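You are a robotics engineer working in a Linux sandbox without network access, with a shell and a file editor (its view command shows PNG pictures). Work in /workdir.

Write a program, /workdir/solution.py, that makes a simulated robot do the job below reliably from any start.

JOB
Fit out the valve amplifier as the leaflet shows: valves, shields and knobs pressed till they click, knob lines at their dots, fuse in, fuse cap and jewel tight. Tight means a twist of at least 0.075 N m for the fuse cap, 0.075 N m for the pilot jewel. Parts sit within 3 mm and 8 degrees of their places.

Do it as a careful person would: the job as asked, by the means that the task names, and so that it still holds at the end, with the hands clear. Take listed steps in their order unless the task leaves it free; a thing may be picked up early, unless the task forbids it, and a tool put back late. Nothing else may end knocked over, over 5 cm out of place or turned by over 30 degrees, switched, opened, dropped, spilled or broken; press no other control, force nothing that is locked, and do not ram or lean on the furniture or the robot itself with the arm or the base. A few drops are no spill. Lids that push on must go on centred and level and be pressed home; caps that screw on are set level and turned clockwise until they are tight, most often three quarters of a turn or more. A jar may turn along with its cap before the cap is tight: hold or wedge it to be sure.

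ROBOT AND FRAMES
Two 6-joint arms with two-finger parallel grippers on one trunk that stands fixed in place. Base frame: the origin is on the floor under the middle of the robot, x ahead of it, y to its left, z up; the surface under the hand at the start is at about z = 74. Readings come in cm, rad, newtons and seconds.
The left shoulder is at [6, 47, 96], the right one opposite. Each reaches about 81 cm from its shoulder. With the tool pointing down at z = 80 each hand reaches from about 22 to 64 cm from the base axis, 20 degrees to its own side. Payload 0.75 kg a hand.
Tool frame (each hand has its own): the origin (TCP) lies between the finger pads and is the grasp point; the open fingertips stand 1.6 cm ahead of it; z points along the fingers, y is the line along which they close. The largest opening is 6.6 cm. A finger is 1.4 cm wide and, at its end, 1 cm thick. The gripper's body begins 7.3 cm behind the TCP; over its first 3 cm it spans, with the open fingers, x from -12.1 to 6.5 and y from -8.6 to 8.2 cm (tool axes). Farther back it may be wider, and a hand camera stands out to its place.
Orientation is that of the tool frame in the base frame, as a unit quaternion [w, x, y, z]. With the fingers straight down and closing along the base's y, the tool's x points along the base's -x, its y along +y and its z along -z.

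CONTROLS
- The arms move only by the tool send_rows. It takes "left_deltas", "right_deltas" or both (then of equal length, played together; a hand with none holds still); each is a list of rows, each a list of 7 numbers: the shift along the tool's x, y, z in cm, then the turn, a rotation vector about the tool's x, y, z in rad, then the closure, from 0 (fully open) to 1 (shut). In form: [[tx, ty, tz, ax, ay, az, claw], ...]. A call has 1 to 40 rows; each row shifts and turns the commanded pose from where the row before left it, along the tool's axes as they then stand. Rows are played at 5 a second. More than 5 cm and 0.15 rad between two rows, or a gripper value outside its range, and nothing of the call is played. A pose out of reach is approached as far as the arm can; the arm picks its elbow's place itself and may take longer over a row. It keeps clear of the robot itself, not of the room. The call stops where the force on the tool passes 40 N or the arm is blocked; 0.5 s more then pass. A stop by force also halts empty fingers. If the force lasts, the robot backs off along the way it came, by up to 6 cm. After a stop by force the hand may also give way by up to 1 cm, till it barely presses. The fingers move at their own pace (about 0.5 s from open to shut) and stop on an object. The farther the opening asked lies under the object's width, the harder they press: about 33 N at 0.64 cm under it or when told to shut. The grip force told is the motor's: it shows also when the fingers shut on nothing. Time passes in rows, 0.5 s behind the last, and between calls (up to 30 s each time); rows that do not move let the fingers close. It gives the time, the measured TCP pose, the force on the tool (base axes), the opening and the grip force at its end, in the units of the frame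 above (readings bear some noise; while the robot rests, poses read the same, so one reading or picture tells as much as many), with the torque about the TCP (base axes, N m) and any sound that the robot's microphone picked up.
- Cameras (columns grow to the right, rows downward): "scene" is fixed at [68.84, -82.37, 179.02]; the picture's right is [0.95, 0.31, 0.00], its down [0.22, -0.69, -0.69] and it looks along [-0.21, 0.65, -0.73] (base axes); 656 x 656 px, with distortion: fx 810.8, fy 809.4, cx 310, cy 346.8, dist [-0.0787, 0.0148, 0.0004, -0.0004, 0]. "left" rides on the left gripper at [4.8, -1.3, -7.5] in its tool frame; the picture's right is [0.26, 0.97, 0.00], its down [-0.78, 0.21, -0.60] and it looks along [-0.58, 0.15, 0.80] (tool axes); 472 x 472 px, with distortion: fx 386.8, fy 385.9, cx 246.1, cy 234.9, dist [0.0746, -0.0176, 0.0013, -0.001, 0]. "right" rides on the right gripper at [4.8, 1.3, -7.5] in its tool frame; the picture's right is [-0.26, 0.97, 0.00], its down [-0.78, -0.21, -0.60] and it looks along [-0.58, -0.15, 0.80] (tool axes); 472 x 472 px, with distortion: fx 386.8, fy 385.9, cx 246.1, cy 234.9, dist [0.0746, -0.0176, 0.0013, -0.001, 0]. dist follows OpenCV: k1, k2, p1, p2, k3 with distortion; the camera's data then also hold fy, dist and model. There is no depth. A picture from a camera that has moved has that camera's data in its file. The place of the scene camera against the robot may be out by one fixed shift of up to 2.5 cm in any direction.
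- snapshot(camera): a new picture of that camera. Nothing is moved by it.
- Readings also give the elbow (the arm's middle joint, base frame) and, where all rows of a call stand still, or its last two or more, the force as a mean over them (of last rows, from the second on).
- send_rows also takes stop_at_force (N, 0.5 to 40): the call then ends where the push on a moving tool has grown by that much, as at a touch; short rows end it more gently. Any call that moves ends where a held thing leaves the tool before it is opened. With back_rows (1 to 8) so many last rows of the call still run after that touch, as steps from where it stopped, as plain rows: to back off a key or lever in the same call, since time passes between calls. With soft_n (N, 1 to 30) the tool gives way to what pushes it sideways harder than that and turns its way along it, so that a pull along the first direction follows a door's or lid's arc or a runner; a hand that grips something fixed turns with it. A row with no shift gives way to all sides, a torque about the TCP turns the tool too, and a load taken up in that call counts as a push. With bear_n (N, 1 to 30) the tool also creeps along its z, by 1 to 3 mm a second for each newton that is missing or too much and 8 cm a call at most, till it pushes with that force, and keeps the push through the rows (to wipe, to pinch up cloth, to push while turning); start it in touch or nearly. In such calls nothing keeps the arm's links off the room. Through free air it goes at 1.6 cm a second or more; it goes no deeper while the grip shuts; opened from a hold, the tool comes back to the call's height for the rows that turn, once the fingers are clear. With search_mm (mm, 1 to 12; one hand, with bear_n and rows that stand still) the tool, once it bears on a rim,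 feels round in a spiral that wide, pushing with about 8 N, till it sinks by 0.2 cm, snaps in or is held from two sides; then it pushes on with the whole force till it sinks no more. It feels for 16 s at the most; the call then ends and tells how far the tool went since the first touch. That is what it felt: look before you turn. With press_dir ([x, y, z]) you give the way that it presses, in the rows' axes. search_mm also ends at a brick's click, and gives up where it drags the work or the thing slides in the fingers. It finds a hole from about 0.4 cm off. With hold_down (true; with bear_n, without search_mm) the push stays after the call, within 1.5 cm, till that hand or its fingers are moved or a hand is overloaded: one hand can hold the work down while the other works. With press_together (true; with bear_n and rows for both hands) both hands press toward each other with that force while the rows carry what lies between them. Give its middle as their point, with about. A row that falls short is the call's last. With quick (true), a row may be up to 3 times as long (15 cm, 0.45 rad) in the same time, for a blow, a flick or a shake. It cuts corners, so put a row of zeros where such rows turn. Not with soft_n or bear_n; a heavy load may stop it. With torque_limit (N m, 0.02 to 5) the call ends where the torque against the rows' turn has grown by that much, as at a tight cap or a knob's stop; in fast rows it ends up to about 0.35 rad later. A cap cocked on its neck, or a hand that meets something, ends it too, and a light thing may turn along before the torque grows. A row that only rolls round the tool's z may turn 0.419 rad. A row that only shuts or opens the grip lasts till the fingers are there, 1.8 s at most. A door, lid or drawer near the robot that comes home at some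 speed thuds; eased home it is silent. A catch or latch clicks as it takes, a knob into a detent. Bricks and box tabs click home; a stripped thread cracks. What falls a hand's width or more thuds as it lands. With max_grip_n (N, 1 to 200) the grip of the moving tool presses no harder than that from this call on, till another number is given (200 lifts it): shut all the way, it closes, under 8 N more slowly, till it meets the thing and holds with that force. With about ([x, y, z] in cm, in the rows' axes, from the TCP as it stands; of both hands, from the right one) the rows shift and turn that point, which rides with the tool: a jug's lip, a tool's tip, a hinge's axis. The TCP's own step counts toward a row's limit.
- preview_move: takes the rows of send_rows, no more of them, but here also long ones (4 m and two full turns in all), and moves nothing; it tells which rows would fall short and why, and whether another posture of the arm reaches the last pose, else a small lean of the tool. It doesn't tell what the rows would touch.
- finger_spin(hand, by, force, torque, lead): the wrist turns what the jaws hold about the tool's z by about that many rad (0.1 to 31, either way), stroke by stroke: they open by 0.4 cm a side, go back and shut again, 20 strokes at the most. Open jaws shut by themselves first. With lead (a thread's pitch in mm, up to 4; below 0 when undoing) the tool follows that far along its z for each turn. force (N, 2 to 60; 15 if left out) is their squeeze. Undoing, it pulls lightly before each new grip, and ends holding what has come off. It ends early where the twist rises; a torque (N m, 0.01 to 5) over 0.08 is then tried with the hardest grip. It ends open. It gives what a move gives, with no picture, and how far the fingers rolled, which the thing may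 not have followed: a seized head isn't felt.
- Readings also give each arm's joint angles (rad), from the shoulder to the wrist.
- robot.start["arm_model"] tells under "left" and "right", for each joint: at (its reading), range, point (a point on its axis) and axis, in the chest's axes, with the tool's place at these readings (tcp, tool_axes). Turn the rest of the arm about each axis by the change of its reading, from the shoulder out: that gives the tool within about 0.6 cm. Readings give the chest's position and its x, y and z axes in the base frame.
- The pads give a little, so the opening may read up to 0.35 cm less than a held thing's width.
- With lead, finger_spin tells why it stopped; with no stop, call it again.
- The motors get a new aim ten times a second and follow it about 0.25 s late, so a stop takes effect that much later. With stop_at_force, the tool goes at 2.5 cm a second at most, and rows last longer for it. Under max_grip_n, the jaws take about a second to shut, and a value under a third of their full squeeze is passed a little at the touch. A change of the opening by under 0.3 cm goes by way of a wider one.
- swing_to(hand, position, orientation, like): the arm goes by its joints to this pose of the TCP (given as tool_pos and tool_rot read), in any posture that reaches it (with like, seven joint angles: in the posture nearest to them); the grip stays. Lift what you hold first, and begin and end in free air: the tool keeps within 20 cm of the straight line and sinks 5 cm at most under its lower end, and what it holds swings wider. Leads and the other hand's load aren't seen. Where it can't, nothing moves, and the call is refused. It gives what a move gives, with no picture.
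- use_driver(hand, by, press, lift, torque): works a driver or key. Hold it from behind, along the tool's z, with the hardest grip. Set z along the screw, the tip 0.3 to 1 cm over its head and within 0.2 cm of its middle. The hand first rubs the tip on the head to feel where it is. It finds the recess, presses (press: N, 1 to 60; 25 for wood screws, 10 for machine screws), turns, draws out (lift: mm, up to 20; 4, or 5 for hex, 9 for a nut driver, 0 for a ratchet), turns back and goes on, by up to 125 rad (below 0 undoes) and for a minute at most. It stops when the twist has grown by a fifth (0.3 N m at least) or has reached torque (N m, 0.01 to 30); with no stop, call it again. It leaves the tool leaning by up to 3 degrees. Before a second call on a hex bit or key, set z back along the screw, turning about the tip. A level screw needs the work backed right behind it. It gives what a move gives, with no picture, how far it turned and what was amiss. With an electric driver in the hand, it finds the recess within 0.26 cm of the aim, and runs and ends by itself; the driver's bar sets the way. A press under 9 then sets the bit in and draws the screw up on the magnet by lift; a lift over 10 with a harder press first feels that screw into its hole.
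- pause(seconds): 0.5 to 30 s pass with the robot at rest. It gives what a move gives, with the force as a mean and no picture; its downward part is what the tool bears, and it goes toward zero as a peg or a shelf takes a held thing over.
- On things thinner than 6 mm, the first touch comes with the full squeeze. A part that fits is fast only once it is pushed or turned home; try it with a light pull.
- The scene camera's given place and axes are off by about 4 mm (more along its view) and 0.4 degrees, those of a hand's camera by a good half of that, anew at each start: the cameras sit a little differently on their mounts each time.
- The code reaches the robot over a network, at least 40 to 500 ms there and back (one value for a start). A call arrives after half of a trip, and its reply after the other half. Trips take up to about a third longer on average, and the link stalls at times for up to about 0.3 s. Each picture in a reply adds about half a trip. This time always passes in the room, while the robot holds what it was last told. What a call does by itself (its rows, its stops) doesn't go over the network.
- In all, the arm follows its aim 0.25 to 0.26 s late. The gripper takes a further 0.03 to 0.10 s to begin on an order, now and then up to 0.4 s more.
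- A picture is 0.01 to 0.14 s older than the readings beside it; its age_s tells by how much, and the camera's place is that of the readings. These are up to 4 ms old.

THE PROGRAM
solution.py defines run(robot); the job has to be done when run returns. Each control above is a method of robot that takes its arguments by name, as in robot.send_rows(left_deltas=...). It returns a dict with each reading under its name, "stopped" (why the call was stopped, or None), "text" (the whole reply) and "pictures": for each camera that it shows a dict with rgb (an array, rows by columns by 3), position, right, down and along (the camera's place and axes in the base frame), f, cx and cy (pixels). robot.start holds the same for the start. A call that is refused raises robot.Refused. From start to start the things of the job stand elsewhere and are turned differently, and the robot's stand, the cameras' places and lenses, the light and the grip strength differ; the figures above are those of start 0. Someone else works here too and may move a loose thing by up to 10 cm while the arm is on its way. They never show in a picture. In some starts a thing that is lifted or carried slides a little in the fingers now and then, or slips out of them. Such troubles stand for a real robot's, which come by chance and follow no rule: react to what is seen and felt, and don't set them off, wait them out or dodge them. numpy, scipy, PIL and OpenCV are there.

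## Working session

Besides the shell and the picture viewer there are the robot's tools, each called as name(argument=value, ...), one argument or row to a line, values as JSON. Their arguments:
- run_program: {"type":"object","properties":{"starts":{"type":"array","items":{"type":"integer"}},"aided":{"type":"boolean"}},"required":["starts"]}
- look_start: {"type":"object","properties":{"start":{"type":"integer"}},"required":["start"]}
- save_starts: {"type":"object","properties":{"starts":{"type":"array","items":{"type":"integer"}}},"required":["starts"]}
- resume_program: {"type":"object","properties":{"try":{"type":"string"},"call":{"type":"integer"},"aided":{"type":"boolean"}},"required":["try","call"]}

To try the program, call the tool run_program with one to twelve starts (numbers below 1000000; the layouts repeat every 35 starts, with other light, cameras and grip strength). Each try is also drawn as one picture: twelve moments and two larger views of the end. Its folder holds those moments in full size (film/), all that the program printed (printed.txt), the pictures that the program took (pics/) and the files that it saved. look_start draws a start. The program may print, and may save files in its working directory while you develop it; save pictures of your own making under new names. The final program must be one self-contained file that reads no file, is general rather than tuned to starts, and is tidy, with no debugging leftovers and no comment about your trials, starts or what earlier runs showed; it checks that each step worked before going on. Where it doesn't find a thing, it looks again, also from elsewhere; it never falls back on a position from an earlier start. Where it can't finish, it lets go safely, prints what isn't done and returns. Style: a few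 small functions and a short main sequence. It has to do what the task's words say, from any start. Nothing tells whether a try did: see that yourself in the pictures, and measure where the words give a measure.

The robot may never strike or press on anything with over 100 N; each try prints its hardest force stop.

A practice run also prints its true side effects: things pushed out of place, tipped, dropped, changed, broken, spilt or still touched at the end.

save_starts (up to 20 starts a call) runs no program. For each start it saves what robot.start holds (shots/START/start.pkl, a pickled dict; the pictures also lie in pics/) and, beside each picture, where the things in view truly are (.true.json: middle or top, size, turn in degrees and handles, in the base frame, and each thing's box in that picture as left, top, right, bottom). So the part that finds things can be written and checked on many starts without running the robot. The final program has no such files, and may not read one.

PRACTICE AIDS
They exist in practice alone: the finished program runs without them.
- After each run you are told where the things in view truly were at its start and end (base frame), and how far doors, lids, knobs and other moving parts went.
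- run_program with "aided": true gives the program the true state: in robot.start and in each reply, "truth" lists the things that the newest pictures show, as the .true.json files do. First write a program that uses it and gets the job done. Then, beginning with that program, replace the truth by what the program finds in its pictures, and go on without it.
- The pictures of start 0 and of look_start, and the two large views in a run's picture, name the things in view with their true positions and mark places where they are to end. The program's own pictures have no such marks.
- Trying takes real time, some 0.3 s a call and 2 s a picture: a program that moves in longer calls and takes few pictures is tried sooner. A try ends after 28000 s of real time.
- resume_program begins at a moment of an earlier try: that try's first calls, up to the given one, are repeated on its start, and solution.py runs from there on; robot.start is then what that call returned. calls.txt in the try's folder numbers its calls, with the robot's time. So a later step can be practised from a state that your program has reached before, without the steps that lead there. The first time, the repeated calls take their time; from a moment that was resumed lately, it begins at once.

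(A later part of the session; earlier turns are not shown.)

```bash
cd /workdir; python lg.py 036 odd | cut -c1-520 | head -90
```

```text
## 036_start1 1237 calls 258 s
0 rectifier@48 | 6.6 l-30/3.9>r15/6.3 | S.30 [-1 0 1] e1,0,0 t0/0 | down [-18 -3 -2] lean 0 | H.19 [-2 0 -2] e0,-2,0 t3/2 L0 | 3.2 r15/6.3 | S.17 [-2 1 0] e-1,0,1 t0/0 | STOP16r arm | TROUBLE the arm was stopped on its way | down [4 -18 -2] lean 0 | H.43 [1 2 -1] e-1,0,-1 t2/1 L0 | 3.2 r15/6.3 | S.40 [-1 0 0] e1,1,1 t0/0 | H.38 [1 -1 0] e0,1,2 t0/0 L0 | p0 -1,0,3 snap
3 preamp@222 | 3.0 r15/3.0 | S.50 [0 0 1] e0,2,0 t0/0 | TROUBLE the fingers missed the preamp | searched {} 'preamp', (0.27), 'e0,-1,-1 t90/90' | 2.9 r8/3.9 | S.32 [-1 0 0] e0,1,0 t0/0 | H.45 [0 -2 -1] e0,0,2 t1/1 L0 | p0 0,0,3 snap
10 cap@454 | 4.9 r30/1.2 | S.51 [0 2 -1] | H.34 [-1 -1 2] L0 | p0 0,0,7  | p1 0,0,7  | p2 -1,2,7  | p3 -1,0,7  | p4 2,-2,7  | p5 0,-1,7  | p6 -1,0,7  | p7 1,-1,7  | H.39 [1 -1 1] L0 | p8 0,1,4  | pull 0.01 | STOP13r held thing | STOP12r held thing | STOP9r force | STOP14r held thing | STOP11r held thing | TROUBLE the fingers missed the cap | chassis [-1.8 3.1 -1.5] | STOP15r held thing | STOP15r held thing | STOP1r force | again 0.0 snappop | again 0.3 snappop | again 0.5 snappop | TROUBLE the knob came off | chass
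11 jewel@793 | 4.2 r0/0.9 | S.34 [-1 1 1] | H.30 [-1 1 0] L0 | p0 0,1,3  | pull 0.01 | STOP14r held thing | twists 42:4X 38:-14X 11:-14X 42:13X 34:-5X 47:8X 59:1 60:1 60:4 59:9 59:0 59:3 59:9 59:5 59:11 59:3 59:-4 59:2 59:1 59:7 59:12 59:7 48:0X 28:19 28:34
## 036_start11 1475 calls 241 s
6 shield@355 | 6.6 l0/5.3>r38/3.4 | S.15 [7 -3 0] e15,-6,1 t0/0 | TROUBLE the shield GONE | searched {} 'shield', (0.43), 'e2,1,0 t0/0' | 6.6 l0/5.3>r38/3.4 | S.22 [-1 0 1] e2,1,1 t0/0 | down [-13 -7 -2] lean 0 | H.28 [1 1 0] e0,2,1 t1/0 L0 | 4.1 r38/3.4 | S.47 [1 -1 1] e1,1,1 t0/0 | H.36 [0 0 0] e0,-1,1 t1/1 L0 | p0 -1,-1,1 snap
8 shield@475 | 7.8 l15/5.3>r45/3.4 | S.19 [-1 2 1] e5,-3,1 t0/0 | down [6 0 0] lean 0 | H.25 [2 3 0] e4,-1,-3 t0/0 L0 | 5.1 r45/3.4 | S.53 [-2 1 0] e1,0,0 t0/0 | H.40 [0 0 -1] e-1,-2,1 t1/1 L0 | p0 0,-1,1 snap
14 knob@944 | 4.3 r22/1.1 | S.38 [-1 5 0] e2,0,1 t0/0 | S.31 [-1 -1 0] e2,0,1 t0/0 | H.47 [2 -2 -1] e1,1,2 t2/1 L4 | line -1 0.13 | H.50 [0 0 0] e0,1,2 t1/1 L3 | p0 0,-1,3 snap | dot -7 1.03 10 true -2 | twists 7:-9 snap | dot 9 0.71 10 true 3 | twists 9:-3 snap | dot -6 0.96 10 true -3 | again 0.0 snappop | again 0.3 snappopsnappop | again 0.5 snappopsnappop | TROUBLE the knob came off | down [1 -12 0] lean 0 | H.22 [-1 -3 0] e-4,0,-12 t0/8 L0 | 4.3 r22/1.1 | S.32 [2 6 0] e0,0,0 t0/0 | S.37 [2 -1 -1] e2,-1,-1 t0/0
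16 knob@1140 | 17.9 l-135/1.1L>r45/1.1 | S.57 [-1 -1 -1] e-1,-3,0 t180/180 | down [-2 -6 1] lean 0 | H.53 [0 0 0] e0,-1,2 t90/90 L0 | 6.8 r45/1.1 | S.30 [-2 2 0] e0,1,0 t90/90 | H.24 [0 5 1] e8,-3,0 t1/4 L0 | line -134 1.19 | H.27 [0 -1 1] e-1,8,-1 t0/4 L0 | p0 -2,-8,-2  | H.17 [-1 3 0] e0,10,-4 t1/43 L0 | p1 -1,-7,-4  | H.17 [-2 2 -1] e-1,13,-5 t1/45 L0 | p2 1,-2,-5  | H.18 [-1 1 -2] e-2,14,-7 t2/47 L0 | p3 0,-2,-6  | TROUBLE the knob did not go in | down [2 0 0] lean 0 | H.17 [-1 1 -1] e-1,13,-6 t2/51 L0 | 6.9 r-
## 036_start14 1440 calls 281 s
0 rectifier@49 | 10.7 l90/3.9L>r-45/3.9 | S.25 [-1 1 0] | TROUBLE the fingers missed the rectifier | searched {} 'rectifier', (0.34), 'e3,1,0 t90/91' | 13.1 l-90/3.9L>r-45/3.9 | S.47 [-1 1 0] e2,1,0 t90/91 | down [-23 4 0] lean 0 | H.22 [1 -1 16] e-4,5,1 t74/83 L0 | 5.7 r-45/3.9 | S.43 [4 6 1] e5,4,0 t90/91 | S.48 [0 0 0] e6,4,1 t90/91 | H.25 [3 -3 -5] e-1,-1,2 t5/5 L2 | p0 1,-4,3 snap
6 shield@309 | 3.6 r30/3.4 | S.35 [2 -2 -1] e3,0,-2 t0/0 | H.22 [-3 -4 1] e-2,0,1 t1/1 L0 | p0 2,2,8  | p1 1,0,8  | p2 -1,0,9  | p3 1,0,8  | p4 -2,1,1 snap
7 shield@381 | 3.3 r22/4.4 | S.29 [4 -2 1] e2,0,1 t0/0 | H.27 [1 -1 3] e-4,-2,1 t3/1 L0 | p0 1,1,8  | p1 0,0,8  | p2 0,0,8  | p3 -1,1,1 snap
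9 fuse@481 | 4.2 r0/2.6 | S.24 [0 -4 1] e-1,-3,1 t0/0 | H.24 [-2 -2 0] e-1,-3,3 t0/0 L4 | p0 -1,0,20  | p1 2,1,20  | p2 1,0,20  | p3 -1,-1,20  | p4 1,2,20  | p5 -2,0,20  | p6 -2,-1,20  | p7 2,1,20  | H.36 [1 9 2] e0,-5,-7 t2/0 L3 | p8 1,2,11  | H.16 [0 2 0] e0,-4,-9 t1/3 L4 | p9 1,-1,9  | H.19 [0 0 -1] e0,-3,-10 t1/2 L4 | p10 -1,1,9  | H.29 [2 2 1] e0,-5,-11 t1/1 L4 | p11 0,0,7  | TROUBLE the fuse did not go in | down [7 -1 0] lean 0 | H.12 [0 2 0] e0,-4,-13 t0/1 L0 | 4.2 r0/2.6 | S.30 [7 3 0] e3,0,0 t0/0 | S.27 [0
10 cap@707 | 4.2 r30/1.2 | S.40 [3 -1 0] | H.38 [-3 -1 1] L0 | p0 0,1,18  | p1 0,1,17  | p2 0,0,17  | p3 0,0,17  | p4 0,-1,17  | p5 3,-2,8  | p6 -1,-1,3  | pull 0.02 | STOP14r held thing | STOP15r held thing | again 0.0 snappop | again 0.3 snappop | again 0.5 snappop | TROUBLE the knob came off | chassis [-5.1 7 -3.3] | searched {} 'cap', (0.2), | TROUBLE no way to take the cap to its seat | FAILED
11 jewel@883 | 4.0 r0/0.9 | S.23 [3 1 -1] | H.16 [-1 1 1] L2 | p0 1,1,4  | pull 0.01 | STOP2r held thing | TROUBLE the fingers missed the jewel | twists 52:15X 59:2 60:5 59:-3 59:12 59:10 60:8 59:16 59:13 59:6 60:5 60:8 59:6 59:10 59:7 59:2 59:4 59:4 29:5 29:14 29:17 29:15 29:11 29:17 29:19 29:18
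## 036_start16 1428 calls 244 s
7 shield@394 | 5.7 l0/5.3>r22/3.4 | S.21 [-8 -3 0] e-1,-1,-1 t0/0 | S.24 [0 0 0] e-1,-2,-1 t0/0 | down [-7 -7 0] lean 0 | H.24 [1 0 1] e1,-1,-1 t1/1 L0 | 3.2 r22/3.4 | S.37 [0 1 0] e0,0,0 t0/0 | H.25 [-1 -2 2] e-2,-1,2 t1/1 L0 | p0 0,2,9  | p1 1,1,9  | p2 -1,0,9  | p3 0,0,9  | p4 -2,0,9  | p5 1,0,9  | p6 -1,0,9  | p7 0,0,8  | H.35 [-1 2 2] e0,0,0 t1/1 L0 | p8 2,0,8  | p9 1,-1,8  | p10 0,0,8  | p11 -1,0,8  | p12 -1,0,8  | p13 -1,-1,8  | p14 -1,2,8  | p15 -1,-1,8  | H.40 [0 0 1] e-1,1,1 t1/0 L0 | p16 1,-2,8  | p17 3,
11 jewel@1056 | 4.0 r8/0.9 | S.27 [0 1 0] | STOP7r held thing | TROUBLE the jewel did not come up | searched {} 'jewel', (0.28), | 10.2 r52/0.9 | 10.2 r52/0.9 | sight -0.03 [7 -1 0] | TROUBLE the jewel GONE | searched {} 'jewel', (0.2), | 2.7 r0/0.9 | S.04 [0 -2 0] | TROUBLE the jewel GONE | searched {} 'jewel', (0.36), | 14.7 r90/0.9L>l-90/0.9L>r-38/0.9 | S.29 [1 -1 0] | down [-6 -13 1] lean 0 | H.41 [0 0 1] L0 | 10.9 l-38/0.9 | 10.8 l-90/0.9L>r-38/0.9 | S.24 [0 -1 0] | down [-6 -1 1] lean 0 | H.38 [-2 2 0] L0 | 7
## 036_start20 1962 calls 204 s
2 power@137 | 10.8 l90/6.2L>r-45/6.2 | S.17 [0 1 1] e-10,-10,1 t90/92 | TROUBLE the fingers missed the power | searched {} 'power', (0.39), 'e1,0,-1 t90/92' | 13.9 l-90/2.2L>r-45/6.2 | S.40 [-1 1 0] e0,1,-1 t90/92 | down [-21 11 0] lean 0 | H.21 [-1 5 1] e2,-2,-3 t89/89 L0 | 5.6 r-45/6.2 | S.43 [6 -3 1] e3,3,0 t90/92 | S.45 [0 0 0] e3,3,0 t90/92 | H.32 [-1 1 -2] e0,0,-2 t2/2 L5 | p0 -1,-2,-2 snap
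6 shield@318 | 4.3 r38/4.4 | S.41 [1 0 -1] e5,2,-1 t0/0 | H.33 [0 -1 1] e3,1,0 t0/0 L0 | p0 1,0,7  | p1 -2,-2,6  | p2 1,1,8  | p3 -1,1,7  | p4 -2,-1,6  | p5 -1,0,6  | p6 1,0,-1 snap
7 shield@419 | 4.2 r38/4.4 | S.40 [0 -1 0] e3,1,0 t0/0 | H.30 [0 -2 1] e1,-1,1 t1/0 L0 | p0 1,1,8  | p1 -1,-1,8  | p2 1,0,8  | p3 -1,0,8  | p4 1,0,0 snap
10 cap@591 | 4.1 r30/1.2 | S.44 [1 0 0] | H.44 [-5 6 1] L0 | p0 -1,3,12  | p1 0,2,13  | p2 0,2,13  | p3 0,2,13  | p4 0,2,12  | p5 -1,2,13  | p6 0,1,12  | p7 0,1,13  | H.47 [0 1 -1] L0 | p8 1,-1,13  | p9 0,-1,13  | p10 0,-1,13  | p11 1,1,13  | p12 -1,-1,13  | p13 -1,0,13  | p14 1,-1,13  | p15 -2,1,13  | H.46 [0 1 -1] L0 | p16 -1,-1,13  | p17 2,1,13  | p18 0,0,13  | p19 0,-2,13  | p20 2,0,13  | p21 -2,-1,12  | p22 2,2,13  | p23 -1,1,12  | TROUBLE the cap did not go in | down [2 5 0] lean 0 | H.42 [0 1 0] L0 | 4.1 r30
13 knob@1346 | 2.8 r0/1.1 | S.36 [-3 -2 -1] e-1,-3,0 t0/0 | H.39 [0 1 -1] e1,0,0 t2/0 L4 | line -9 1.28 | H.43 [1 -1 0] e0,0,1 t1/1 L4 | p0 -1,0,10  | p1 1,0,9  | p2 1,-2,15  | p3 0,1,10  | p4 0,0,11  | p5 -1,1,11  | p6 0,0,11  | p7 -1,-2,14  | H.41 [0 0 0] e0,1,1 t2/1 L4 | p8 1,0,10  | p9 -1,-2,14  | p10 1,2,13  | p11 -3,0,12  | p12 -1,1,11  | p13 2,1,14  | p14 -1,0,10  | p15 1,-1,15  | H.42 [0 0 0] e1,1,1 t1/1 L3 | p16 -2,0,11  | p17 0,1,1 snap | dot 2 1.22 8 true 8
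16 knob@1722 | 15.4 r142/1.1L>r-45/1.1 | S.66 [1 -2 0] e0,-4,0 t180/180 | down [-5 -12 1] lean 0 | H.45 [0 -1 -1] e2,0,-1 t89/90 L0 | 6.9 r-45/1.1 | S.36 [3 -1 0] e2,-4,0 t90/87 | H.39 [0 -1 0] e-1,1,0 t3/3 L5 | line 172 0.92 | H.38 [0 0 1] e1,1,0 t3/1 L2 | p0 -4,15,18 pop | p1 -2,16,18 pop | p2 -1,14,18 pop | p3 -2,13,18 pop | p4 -1,16,18 pop | p5 -2,18,18 pop | p6 -2,18,17 pop | p7 -3,18,18 pop | H.49 [0 0 0] e1,1,-1 t3/1 L2 | p8 -2,17,18 pop | p9 -1,16,18 pop | p10 -3,18,18 pop | p11 -1,15,18 pop | p12 -1,12,18 
## 036_start24 1987 calls 280 s
4 preamp@269 | 4.7 r38/3.0 | S.39 [-5 2 -1] e-1,-1,1 t0/0 | S.39 [1 0 0] e0,-1,1 t0/0 | H.24 [-2 0 0] e2,4,0 t0/1 L2 | p0 -1,0,7  | p1 1,1,6  | p2 0,-1,6  | p3 3,-1,1 snap
6 shield@375 | 8.4 r60/5.3 | 6.6 l0/4.4>r38/3.4 | S.18 [-8 -1 0] e-3,-2,2 t0/0 | S.20 [0 0 -1] e-3,-2,1 t0/0 | down [-13 0 -2] lean 0 | H.22 [0 0 1] e-1,-2,1 t1/0 L0 | 4.1 r38/3.4 | S.38 [2 3 1] e-1,1,1 t0/0 | H.24 [0 -2 0] e3,2,0 t1/1 L0 | p0 2,0,8  | p1 1,-1,8  | p2 0,-1,8  | p3 0,0,8  | p4 0,0,8  | p5 -1,-1,8  | p6 0,0,8  | p7 0,1,8  | H.25 [1 -1 1] e1,0,0 t1/2 L0 | p8 -1,1,8  | p9 -1,0,8  | p10 1,2,8  | p11 -2,0,8  | p12 0,1,8  | p13 -1,0,8  | p14 -1,-2,1 snap
7 shield@585 | 7.1 r52/5.3 | 7.1 r52/5.3 | S.41 [-9 0 0] e-4,-2,3 t0/0 | S.43 [0 0 0] e-4,-3,3 t0/0 | H.18 [0 0 2] e-1,-3,2 t1/2 L0 | p0 -1,3,-9 pop | H.11 [-1 -1 1] e11,8,-7 t1/46 L0 | p1 0,1,-5 pop | H.13 [-2 -3 1] e9,7,-4 t0/44 L0 | p2 -1,2,-5 pop | H.17 [-3 -1 1] e9,9,-2 t0/45 L0 | p3 -4,5,-4 pop | TROUBLE the shield did not go in | down [17 -15 0] lean 0 | H.16 [-1 1 0] e11,10,-2 t90/138 L0 | 5.6 r52/3.4 | sight -0.00 [-3 3 0] e5,-12,-1 t90/90 | TROUBLE the shield GONE | searched {} 'shield', (0.26), 'e0,-2,0 
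8 shield@922 | TROUBLE no way to take the shield to its seat | FAILED
9 fuse@922 | 5.0 r30/2.6 | S.29 [0 4 0] e4,2,1 t0/0 | TROUBLE the fingers missed the fuse | searched {} 'fuse', (0.45), 'e-2,-2,1 t0/0' | 5.0 r30/2.6 | S.49 [1 1 -1] e-1,-1,0 t0/0 | H.52 [-1 0 1] e1,0,-1 t1/2 L0 | p0 2,2,-2 
12 knob@1342 | 3.4 r15/1.1 | S.44 [-1 0 -1] e-1,-2,1 t0/0 | TROUBLE the fingers missed the knob | searched {} 'knob', (0.41), 'e0,-2,1 t0/0' | 3.5 r15/1.1 | S.39 [-1 -1 0] e-2,-3,2 t0/0 | H.34 [-1 1 2] e2,0,0 t1/1 L3 | line 4 0.51 | H.39 [0 0 1] e1,0,0 t1/3 L2 | p0 0,0,-1 snap | dot -3 0.92 13 true 2
13 knob@1400 | 4.0 r22/1.1 | S.39 [-1 0 1] e-1,-2,2 t0/0 | H.32 [-1 0 1] e1,0,1 t2/1 L5 | line 4 0.62 | H.42 [0 0 2] e0,0,0 t1/2 L3 | p0 0,2,10  | p1 0,0,0 snap | dot -7 0.91 10 true -1 | twists 6:0 snap | dot 10 0.78 6 true 5 | twists 9:13 snap | dot -7 0.94 12 true -2 | twists 7:-3 snap | dot 10 0.78 5 true 5 | twists 9:14 snap | dot -8 0.94 12 true -2 | twists 7:-6 snap | dot 5 0.77 6 true 2 | twists 5:0 snap | TROUBLE the knob does not point at its dot | dot -6 0.89 10 true -1 | twists 5:0 snap | dot 8 0.81 6 t
## 036_start28 1987 calls 307 s
 | found {'preamp': 1} [('kno', 0.4), ('rec', 0.27), ('jew', 0.26), ('pow', 0.26)]
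0 rectifier@58 | 12.7 l60/7.6L>r-45/6.3 | S.52 [-2 1 0] e-2,2,4 t0/0 | down [-24 1 0] lean 0 | H.31 [1 0 1] e-5,0,-1 t91/89 L0 | 5.5 r-45/6.3 | S.08 [0 5 -1] e-1,5,-2 t90/92 | TROUBLE the rectifier GONE | searched {} 'rectifier', (0.35), 'e-1,-1,0 t90/92' | 5.4 r-45/6.3 | S.11 [0 3 0] e-1,2,0 t90/92 | TROUBLE the rectifier GONE | searched {} 'rectifier', (0.35), 'e-2,-1,0 t90/92' | 5.4 r-45/6.3 | S.15 [0 2 0] e-2,1,0 t90/92 | TROUBLE the rectifier GONE | searched {} 'rectifier', (0.31), 'e-2,0,0 t90/92' | 5.4 r-45/
6 shield@400 | 5.8 l0/5.3>r22/3.4 | S.27 [1 -1 -2] e-1,-1,-1 t0/0 | down [-7 -9 0] lean 0 | H.24 [2 -2 -1] e-1,0,0 t1/0 L0 | 3.3 r22/3.4 | S.33 [3 2 0] e1,3,0 t0/0 | H.28 [1 -3 1] e1,1,0 t1/1 L0 | p0 0,0,8  | p1 1,1,8  | p2 1,0,8  | p3 -1,-1,8  | p4 0,1,8  | p5 1,-1,8  | p6 -2,-1,8  | p7 0,1,8  | H.32 [0 -1 0] e1,1,0 t1/2 L0 | p8 -1,1,8  | p9 -1,-1,8  | p10 0,-1,1 snap
7 shield@566 | 6.8 r52/5.3 | S.37 [-4 4 0] e5,7,0 t0/0 | S.36 [0 0 0] e6,6,0 t0/0 | H.20 [-1 -1 -1] e7,5,0 t2/0 L0 | p0 -1,-7,0  | H.18 [-2 -2 0] e-2,-2,0 t0/24 L0 | p1 0,0,9 pop | p2 0,-2,9 pop | p3 0,1,9 pop | p4 -1,-1,9 pop | p5 1,0,9 pop | p6 -1,1,9 pop | p7 0,0,8 pop | H.23 [-4 -1 0] e-3,-2,3 t0/28 L0 | p8 1,-3,11 pop | p9 2,0,11 pop | p10 -2,0,-5 pop | H.16 [-4 1 0] e-4,-4,-1 t0/48 L0 | p11 1,-2,-6 pop | H.19 [-3 -2 0] e-5,-5,4 t0/52 L0 | p12 0,-1,-6 pop | TROUBLE the shield did not go in | down [14 -17 0] le
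8 shield@1111 | searched {} 'shield', (0.34), 'e0,0,0 t0/0' | 4.1 r30/3.4 | S.28 [1 2 2] e0,2,2 t0/0 | H.39 [-1 2 1] e0,-1,0 t1/0 L0 | p0 1,-1,8  | p1 0,1,7  | p2 -1,0,7  | p3 1,1,8  | p4 -1,-1,8  | p5 2,-1,8  | p6 -1,0,8  | p7 -1,-1,7  | H.38 [0 0 1] e1,-1,0 t1/0 L0 | p8 -1,0,0 snap
10 cap@1310 | 5.5 r38/1.2 | S.51 [1 4 0] e0,3,1 t0/0 | H.33 [1 -4 1] L0 | p0 0,2,9  | p1 0,0,5  | pull 0.04 | STOP14r held thing | STOP14r held thing | STOP14r held thing | STOP13r force | STOP14r held thing | STOP15r held thing | TROUBLE the fingers missed the cap | chassis [-2.4 3.9 -1.9] | twists 42:7X 42:8X 40:7X 28:8X 42:3X 36:6X 60:14 60:35 60:6 60:-3 60:4 59:7 60:32 60:3 60:4 60:33 59:16 30:18
11 jewel@1497 | 3.9 r8/0.9 | S.23 [-5 -3 -1] | S.22 [0 0 0] | H.25 [-1 0 0] L2 | p0 1,1,2  | pull 0.03 | twists 59:3 60:6 59:1 59:1 60:5 59:-4 59:3 59:-3 59:3 60:-6 59:8 59:6 59:8 59:0 59:7 59:4 59:20 29:16 29:11 29:8 29:9 29:9 29:15 29:13 29:7 29:14 29:10 29:9 29:8 29:12 29:8 28:13 | TROUBLE the jewel does not come tight | twists 29:9 29:13 29:11 29:10 29:10 29:10 29:11 29:11 29:13 29:9 29:11 29:6 29:12 29:15 29:10 29:6 29:13 29:14 29:5 29:20 29:16 29:7 29:11 29:13 29:11 29:13 29:8 29:7 29:12 29:17 29:4 29:3 | TRO
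## 036_start29 1763 calls 274 s
2 power@156 | 10.1 l-105/4.2L>r-52/6.2 | S.04 [-10 -3 0] | TROUBLE the power GONE | searched {} 'power', (0.45), 'e6,-2,1 t90/92' | 15.2 l135/2.2L>r45/6.2 | S.35 [1 1 -1] e7,-1,0 t90/92 | down [-6 -7 1] lean 0 | STOP15l held thing | TROUBLE the arm was stopped on its way | searched {} 'power', (0.22), 'e5,-4,-7 t90/107' | 9.8 l-90/4.2L>r-52/6.2 | S.25 [-1 4 1] e4,0,-7 t90/107 | down [-4 -5 1] lean 0 | H.34 [0 -2 -15] e1,-1,-4 t106/107 L0 | 6.0 r-52/6.2 | S.37 [-5 5 2] e1,2,1 t90/92 | S.43 [2 1 1] e3,3,1 t90/92 | H.
8 shield@536 | 6.7 l15/5.3>r30/3.4 | S.30 [-3 1 0] e2,-1,2 t0/0 | down [-6 -7 0] lean 0 | H.22 [-2 2 0] e4,4,-1 t1/1 L0 | 4.1 r30/3.4 | S.29 [0 2 0] e5,5,0 t0/0 | H.36 [1 -3 1] e0,1,1 t1/0 L0 | p0 -1,0,8  | p1 0,-1,8  | p2 2,2,8  | p3 0,1,0 snap
9 fuse@624 | 6.1 r38/2.6 | S.55 [0 3 0] e4,4,0 t0/0 | H.38 [-1 -1 0] e-2,2,1 t1/4 L0 | p0 1,0,17  | p1 0,1,18  | p2 -1,1,18  | p3 -1,-2,18  | p4 0,-1,18  | p5 1,0,18  | p6 -1,1,18  | p7 -1,0,18  | H.55 [0 0 1] e-1,2,1 t1/0 L0 | p8 1,0,18  | p9 1,-1,18  | p10 -2,0,18  | p11 3,0,18  | p12 -1,-1,18  | p13 1,1,-4 
11 jewel@942 | 5.2 r22/0.9 | S.33 [0 0 -1] | H.32 [1 -2 -2] L0 | p0 0,0,9  | p1 0,1,3  | pull 0.05 | TROUBLE the fingers missed the jewel | STOP2r held thing | TROUBLE the fingers missed the jewel | twists 60:1 60:5 59:-3 59:9 59:6 59:0 59:4 59:1 59:-1 59:9 59:1 59:-3 59:1 59:3 59:5 59:0 58:27 28:31
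13 knob@1219 | 5.3 r38/1.1 | S.34 [0 1 0] e1,1,1 t0/0 | H.31 [0 -3 1] e-1,0,1 t2/2 L3 | line 1 0.78 | H.38 [1 -1 1] e1,1,1 t1/2 L3 | p0 1,0,10  | p1 0,-1,1 snap | dot -41 0.92 7 true -46 | twists 20:1 20:-2 snap | dot -22 1.14 13 true -16 | again 0.0 snappopsnap | twists 22:1 snappopsnap | dot 5 0.98 7 true 0 | again 0.0 snappopsnap | twists 4:6 snappopsnap | dot -12 1.18 13 true -5 | twists 11:-5 snap | dot 9 0.97 7 true 4 | twists 8:3 snap | dot -8 1.13 13 true -4 | twists 7:-3 snap | TROUBLE the knob does not po
14 knob@1385 | 4.2 r22/1.1 | S.34 [0 0 -1] e2,1,0 t0/0 | H.41 [0 -2 1] e0,1,0 t1/1 L4 | line -17 0.01 | H.41 [0 0 0] e0,1,0 t0/2 L3 | p0 0,0,0 snap | dot -5 0.91 9 true -7 | again 0.0 snappopsnap | twists 5:-16 snappopsnap | dot -10 1.32 10 true -4 | twists 10:-6 snap | dot 6 0.89 9 true 4 | again 0.0 snappopsnap | twists 5:0 snappopsnap | dot -7 1.31 10 true -2 | again 0.0 snappopsnap | twists 7:-12 snappopsnap | dot 6 0.89 9 true 4 | twists 5:3 snap | dot -5 1.32 10 true -1 | twists 5:-7 snap | TROUBLE the knob d
16 knob@1589 | 4.3 r22/1.1 | S.36 [1 1 0] e1,0,0 t0/0 | H.33 [1 -2 1] e0,1,0 t1/0 L2 | line 8 0.04 | H.37 [0 1 0] e0,2,0 t1/2 L2 | p0 0,-4,10  | p1 0,0,0 snap | dot 5 0.93 7 true 5 | STOP2r held thing | TROUBLE the fingers missed the knob | dot 7 0.88 6 true 5 | twists 6:13 snap | dot -6 1.26 5 true -1 | twists 6:-2 snap | dot 10 0.98 10 true 4 | twists 10:11 snap | dot -7 1.29 5 true -3 | twists 7:3 snap | dot 9 0.97 10 true 3 | twists 8:3 snappopsnap | dot -9 1.25 5 true -4 | twists 9:0 snap | TROUBLE the knob do
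## 036_start33 1193 calls 276 s
0 rectifier@52 | 12.0 r60/7.6 | 6.1 l22/7.6>r15/6.3 | S.23 [0 1 0] e1,1,1 t0/0 | down [6 -13 0] lean 0 | H.32 [0 1 0] e0,1,2 t0/1 L4 | 3.3 r15/6.3 | S.19 [2 1 -1] e1,2,0 t0/0 | H.31 [0 -2 -1] e0,0,1 t0/1 L0 | p0 1,1,3 snap
7 shield@354 | 5.1 r45/3.4 | S.44 [-1 1 -1] e2,0,0 t0/0 | H.41 [1 0 2] e-2,-1,0 t2/0 L0 | p0 0,0,8  | p1 1,1,7  | p2 -1,1,7  | p3 -1,-1,0 snap
10 cap@473 | 4.1 r30/1.2 | S.43 [0 0 1] | H.33 [-2 3 2] L0 | p0 0,0,7  | p1 0,2,4  | pull 0.02 | STOP15r held thing | STOP8r force | STOP40r arm | STOP6r arm | TROUBLE the fingers missed the cap | chassis [-4.8 5.8 -2.9] | STOP14r force | STOP13r force | STOP16r held thing | STOP15r held thing | again 0.0 snappop | again 0.3 snappop | again 0.5 snappop | TROUBLE the knob came off | chassis [-5.4 12.3 -5.3] | searched {'cap': 1} 'preamp', (0.22), | TROUBLE no loose cap was found | searched {'cap': 1} 'preamp', (0.22
11 jewel@748 | 3.7 r0/0.9 | sight -0.09 [-1 11 0] | TROUBLE the jewel GONE | searched {} 'jewel', (0.38), | 4.8 r-8/0.9 | S.21 [0 1 -1] | H.19 [-1 1 2] L2 | p0 0,-1,3  | pull 0.03 | twists 54:3X 61:25 39:12X 35:12X 52:9X 59:8 59:3 59:0 59:9 59:7 59:5 59:6 59:-2 59:1 60:3 60:5 60:4 60:-3 59:6 59:0 59:6 60:25 29:17 28:20
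## 036_start4 509 calls 229 s
0 rectifier@55 | 8.5 l-45/7.6>r38/6.3 | S.27 [0 1 1] e0,0,3 t0/0 | down [-18 -3 -2] lean 0 | H.22 [0 -1 2] e0,0,1 t20/21 L0 | 4.4 r38/6.3 | S.07 [2 -7 2] | TROUBLE the rectifier GONE | searched {} 'power', (0.3), | 7.5 l-22/3.9>r38/6.3 | S.00 [0 0 0] | TROUBLE the rectifier GONE | STOP2l force | TROUBLE the arm was stopped on its way | searched {} 'power', (0.35), 'e0,0,2 t90/92' | 7.2 l22/5.0>r30/6.3 | sight -0.06 [2 -9 0] | TROUBLE the rectifier GONE | searched {} 'rectifier', (0.24), 'e-3,0,-3 t90/91' | 8.1 l-90
2 power@331 | 16.8 l142/2.2L>r-52/6.2 | S.38 [3 2 -1] e2,3,1 t90/92 | down [-18 4 0] lean 0 | H.16 [-1 -1 1] e-2,4,2 t90/90 L0 | 5.6 r-52/6.2 | S.51 [-1 4 2] e3,1,1 t90/92 | H.37 [1 -2 0] e-1,0,2 t0/0 L0 | p0 -1,-2,2 snap
3 preamp@387 | 4.2 r38/3.9 | S.09 [-3 1 0] | TROUBLE the preamp GONE | searched {} 'preamp', (0.23), 'e-1,0,7 t0/0' | 4.4 r38/3.9 | S.12 [-9 6 0] | TROUBLE the preamp GONE | searched {} 'preamp', (0.2), 'e-2,0,1 t90/90' | 3.5 r22/3.0 | S.35 [1 0 -2] e0,0,5 t0/0 | H.40 [0 2 0] e-1,-1,2 t0/1 L0 | p0 -1,0,3 snap
4 preamp@459 | 4.1 r38/3.0 | S.11 [6 3 2] | TROUBLE the preamp GONE | searched {} 'preamp', (0.22), | aside cap | TROUBLE the cap is in the way and cannot be moved | aside cap | TROUBLE the cap is in the way and cannot be moved | aside cap | TROUBLE the cap is in the way and cannot be moved | aside cap | TROUBLE the cap is in the way and cannot be moved | FAILED
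5 preamp@490 | aside cap | TROUBLE the cap is in the way and cannot be moved | aside cap | TROUBLE the cap is in the way and cannot be moved | aside cap | TROUBLE the cap is in the way and cannot be moved | aside cap | TROUBLE the cap is in the way and cannot be moved | aside cap | TROUBLE the cap is in the way and cannot be moved | FAILED | END
## 036_start5 853 calls 217 s
0 rectifier@48 | 12.7 l-98/3.9L>r-38/7.6 | S.41 [0 1 0] e-2,1,1 t90/92 | down [-24 4 0] lean 0 | H.24 [1 0 0] e-3,-2,2 t90/91 L0 | 7.5 r-38/7.6 | 7.5 r-38/7.6 | S.18 [2 3 0] e0,1,-2 t90/91 | H.38 [0 -3 -1] e-1,1,2 t2/2 L4 | p0 -2,-1,3 snap
5 preamp@274 | 4.0 r38/3.0 | S.16 [4 -4 0] e7,8,1 t0/0 | S.17 [6 -5 1] e13,4,2 t0/0 | S.18 [3 6 0] e16,10,1 t0/0 | H.15 [1 3 -1] L0 | p0 -1,-1,-6  | H.18 [0 0 0] L0 | p1 -1,-1,-6  | H.16 [0 0 1] L0 | p2 -2,-1,-6  | H.17 [2 -3 -1] e4,15,-2 t1/9 L0 | p3 -4,-3,0  | TROUBLE the preamp did not go in | down [-7 0 0] lean 0 | H.27 [4 -3 -1] e1,8,-1 t1/15 L0 | 4.0 r38/3.0 | S.06 [-3 6 0] | TROUBLE the preamp GONE | searched {} 'preamp', (0.21), | 6.3 l-8/3.9>r30/3.0 | S.03 [-4 5 0] | TROUBLE the preamp GONE | searched {} '
6 shield@452 | searched {} 'preamp', (0.21), 'e-1,-2,0 t90/90' | 5.7 l0/4.4>r22/3.4 | S.21 [1 -1 -2] e-2,-2,-1 t0/0 | down [-2 -13 0] lean 0 | H.26 [-1 0 -1] e2,-4,-2 t2/0 L0 | 3.2 r22/3.4 | S.35 [-2 1 1] e-2,-4,1 t0/0 | H.32 [-2 -1 2] e0,-4,1 t2/1 L0 | p0 0,0,8  | p1 1,0,8  | p2 -2,-2,8  | p3 1,0,8  | p4 1,-1,8  | p5 -2,-1,1 snap
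7 shield@565 | 7.2 r52/5.3 | 5.9 l0/4.4>r22/3.4 | S.07 [-1 -5 1] e6,11,3 t0/0 | TROUBLE the shield GONE | searched {} 'shield', (0.34), 'e-1,0,1 t0/0' | 5.6 r45/5.3 | S.42 [1 -1 0] e0,-2,1 t0/0 | H.24 [-2 -3 1] e-3,-3,1 t1/1 L0 | p0 2,0,8  | p1 -3,-4,0 snap
8 shield@624 | 6.4 r52/5.3 | S.20 [7 -4 0] e14,12,1 t0/0 | S.18 [-1 -5 1] e13,8,2 t0/0 | H.23 [1 0 0] e11,7,1 t1/1 L0 | p0 0,-2,8  | p1 0,-1,8  | p2 -2,0,8  | p3 -1,0,7  | p4 0,-6,5  | H.26 [-2 -2 -2] e8,4,2 t2/11 L0 | p5 -1,-5,3  | H.18 [-3 -3 0] e4,3,2 t1/21 L0 | p6 0,1,10  | p7 2,2,10  | H.18 [-3 2 -1] e5,3,2 t1/25 L0 | p8 1,-1,10  | p9 -1,-4,8  | p10 -2,-12,-1  | H.15 [0 0 0] e0,1,-8 t1/51 L0 | p11 -1,3,-6  | H.17 [-1 1 0] e1,1,-8 t1/51 L0 | p12 -3,-2,-7  | TROUBLE the shield did not go in | down [16 -17 0] lea
## 036_start7 117 calls 81 s
0 rectifier@54 | aside power | S.42 [-1 0 0] e-4,1,1 t0/0 | down [-12 1 -2] lean 0 | H.20 [-1 0 0] e-3,-3,13 t1/1 L0 | TROUBLE something is in the way of the power | down [-7 -17 -2] lean 0 | H.19 [0 0 0] e0,-3,13 t1/1 L9 | TROUBLE something is in the way of the power | down [-7 -17 -2] lean 0 | H.16 [-1 1 0] e2,-5,12 t1/3 L7 | TROUBLE something is in the way of the power | down [-7 -17 -2] lean 0 | H.21 [0 -1 -1] e3,-4,12 t0/6 L8 | TROUBLE something is in the way of the power | down [-7 -17 -2] lean 0 | H.21 [1 -1
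```

View /workdir/start0/pics/000_scene.png

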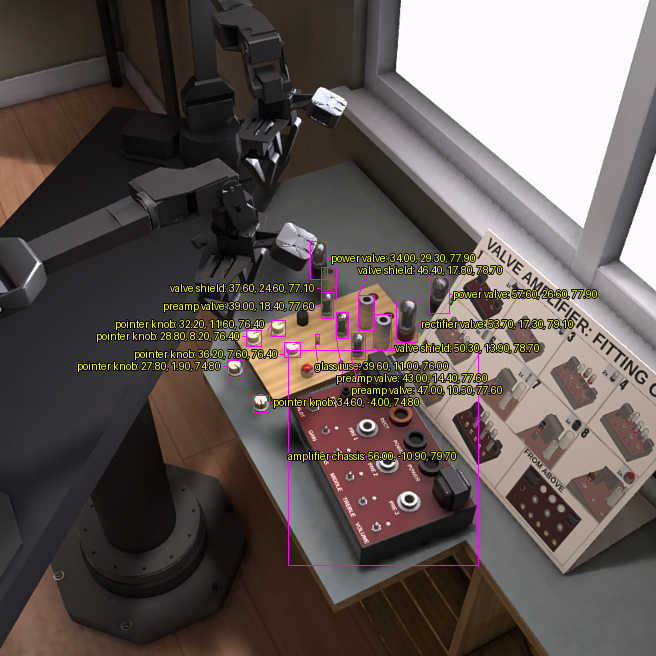

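```bash
cd /workdir; cp -r src src_bak2; cat e19.py; cat sv.py; grep -n CHECKPOINT runs/036_start5/log.txt | head -20; cat runs/044_start5/log.txt | tail -30 | cut -c1-400
```

```text
import re
def run(robot):
    robot=W(robot);W.world=world=World(robot)
    f=lambda v:' '.join('%3.0f'%x for x in v*1e3)
    try:
        hand='right';arm=world.arms[hand]
        ref=np.array([.7,.55,1.0,0,1.3,0]);d=np.array([.03,.08,.06,.05,.05,.05])
        def sync():
            A=forward(hand,arm.aim)
            arm.note(robot.swing_to(hand=hand,position=A[:3,3].tolist(),orientation=np.roll(Rotation.from_matrix(A[:3,:3]).as_quat(),1).tolist(),like=np.insert(arm.aim,2,0).tolist()))
        def test(tag,*qs):
            t=arm.reply['time'];arm.send([np.array(q) for q in qs]);l=arm.aim-arm.q;t=arm.reply['time']-t
            tx=arm.reply['text'];keys=[k for k in arm.reply if k[:4] not in('left','righ','ches')];arm.send([ref-d]);arm.send([ref-d*k for k in (.6,.3,.12,.04,0)]);LOG(keys,[l[:300] for l in tx.split('\n') if not re.match(r'\w+(_\w+| \w+)*: [\[\d-]',l)]);LOG(tag,'t%.1f'%t,'there',f(l),'| back',f(arm.aim-arm.q));sync()
        world.arms['left'].follow([world.arms['left'].joints(home_pose('left'))],4.0);arm.send([ref]);sync();test('none',ref);test('none',ref)
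        for b in (1.15,1.2,1.27): test('q1 %.2f'%b,[.9,b,.5,0,.3,0])
        for b in (2.1,2.17,2.27): test('q4 %.2f'%b,[.7,.3,.9,0,b,0])
        for b in (2.9,3.03,3.12): test('q5 %.2f'%b,[.7,.5,1.,0,1.3,b])
        for b in (.3,.15,.05): test('sing %.2f'%b,[.7,.3,1.6,-.8,b,.8],[.7,.3,1.6,.8,b,-.8])
    except Exception: trace()
    finally: dump()
from ld import *
run=sys.argv[1];a,b=map(int,sys.argv[2:4])
S=pickle.load(open(glob.glob(f'runs/{run}*/sv.pkl')[0],'rb'))
for e in S:
    if not a<=e['n']<=b: continue
    g=e['goal'] if e['goal'] is not None else e['q'];am=e['aims'][-1] if len(e['aims']) else e['a0']
    f=lambda v:' '.join('%4.0f'%x for x in v*1e3)
    print(e['n'],e['by'][1][:6].ljust(6),e['by'][2][:6].ljust(6),'want',f((g-e['q0'])[[0,1,2,4]].clip(-.999,.999)),'| err',f((e['q']-g)[[0,1,2,4]]),'| lag',f(am-e['q']),'| mm',f((forward(e['h'],e['q'])-forward(e['h'],g))[:3,3]/100),'F',np.round(e['F']).astype(int))
24:[48 54s] CHECKPOINT s
52:[103 66s] CHECKPOINT s0
81:[158 79s] CHECKPOINT s1
109:[213 90s] CHECKPOINT s2
126:[244 96s] CHECKPOINT s3
142:[274 101s] CHECKPOINT s4
241:[452 152s] CHECKPOINT s5
299:[565 177s] CHECKPOINT s6
332:[624 197s] CHECKPOINT s7
[6 0s] ['stopped', 'text', 'time', 'truth', 'pictures'] ["right joints allow a turn about the tool's z of: [2.967, -2.967]"]
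[6 0s] none t1.0 there  -2  -5  -9  -0   1  -3 | back   2  -8   1   4  -3   5
[10 0s] ['stopped', 'text', 'time', 'truth', 'pictures'] ["right joints allow a turn about the tool's z of: [2.967, -2.967]"]
[10 0s] none t1.0 there   3  -7  -2   1  -2   6 | back   4  -9   0  -1  -6   9
[14 0s] ['stopped', 'text', 'time', 'truth', 'pictures'] ["right joints allow a turn about the tool's z of: [2.967, -2.967]"]
[14 0s] q1 1.15 t2.4 there   0   8 -53  18  12 -16 | back   3  -0 -10   2   6   2
[18 0s] ['stopped', 'text', 'time', 'truth', 'pictures'] ["right joints allow a turn about the tool's z of: [2.967, -2.967]"]
[18 0s] q1 1.20 t2.6 there   2 -24   9   6 -16  -9 | back   4  -7   2   1  -1   1
[22 0s] ['stopped', 'text', 'time', 'truth', 'pictures'] ['right hand out of reach, approached as far as the arm can: row 9 (row 9: joint 2 at its end (1 is at the shoulder); short by 1.0 cm and 0.035 rad)', "right joints allow a turn about the tool's z of: [2.967, -2.967]"]
[22 0s] q1 1.27 t2.4 there  10  48 -77  13 -26 -18 | back   8 -28  82   6 -86   4
[26 0s] ['stopped', 'text', 'time', 'truth', 'pictures'] ["right joints allow a turn about the tool's z of: [2.967, -2.967]"]
[26 0s] q4 2.10 t2.0 there   1 -27 -32  -0  12  -1 | back   1  -6  -0   6   5  -0
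[30 0s] ['stopped', 'text', 'time', 'truth', 'pictures'] ["right joints allow a turn about the tool's z of: [2.967, -2.967]"]
[30 0s] q4 2.17 t2.2 there   0 -43  -9  -2   7  -2 | back   3  -6 -10   0   4   8
[34 0s] ['stopped', 'text', 'time', 'truth', 'pictures'] ['right hand out of reach, approached as far as the arm can: row 7 (row 7: joint 5 at its end (1 is at the shoulder); short by 2.0 cm and 0.052 rad)', "right joints allow a turn about the tool's z of: [2.967, -2.967]"]
[34 0s] q4 2.27 t2.0 there  -1 -50 -28  -1  84  -3 | back   3 -53  55   4  43   2
[38 0s] ['stopped', 'text', 'time', 'truth', 'pictures'] ["right joints allow a turn about the tool's z of: [0.175, -5.934]"]
[38 0s] q5 2.90 t5.3 there   1 -48  -5   2  -2   3 | back   2  -5   0   1   0   6
[42 0s] ['stopped', 'text', 'time', 'truth', 'pictures'] ["right joints allow a turn about the tool's z of: [0.0, -5.934]"]
[42 0s] q5 3.03 t5.6 there  -0 -43  -3   2  -3   7 | back   2  -3  -2   6   1   2
[46 0s] ['stopped', 'text', 'time', 'truth', 'pictures'] ['right hand out of reach, approached as far as the arm can: row 25 (row 25: joint 6 at its end (1 is at the shoulder); short by 0.1 cm and 0.052 rad)', "right joints allow a turn about the tool's z of: [0.0, -6.109]"]
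[46 0s] q5 3.12 t5.6 there   1 -46 -10  -2   1  66 | back   3  -3 -10   2   6  54
[50 0s] ['stopped', 'text', 'time', 'truth', 'pictures'] ["right joints allow a turn about the tool's z of: [3.84, -2.269]"]
[50 0s] sing 0.30 t3.4 there   0 -43   0  17  -1 -13 | back  -0  -4  -3   6   3   4
[54 0s] ['stopped', 'text', 'time', 'truth', 'pictures'] ["right joints allow a turn about the tool's z of: [3.84, -2.269]"]
[54 0s] sing 0.15 t3.3 there  -0 -40  -6 -49   4  55 | back   2  -6   2   1  -3  -1
[58 1s] ['stopped', 'text', 'time', 'truth', 'pictures'] ["right hand out of reach, approached as far as the arm can: row 11 (row 11: the arm can't take that pose from this posture; short by 1.1 cm and 0.052 rad)", "right joints allow a turn about the tool's z of: [2.967, -4.014]"]
[58 1s] sing 0.05 t2.8 there   1 -44  -0 1457   7 -1458 | back -36  35 -371 -95 1036  44
```

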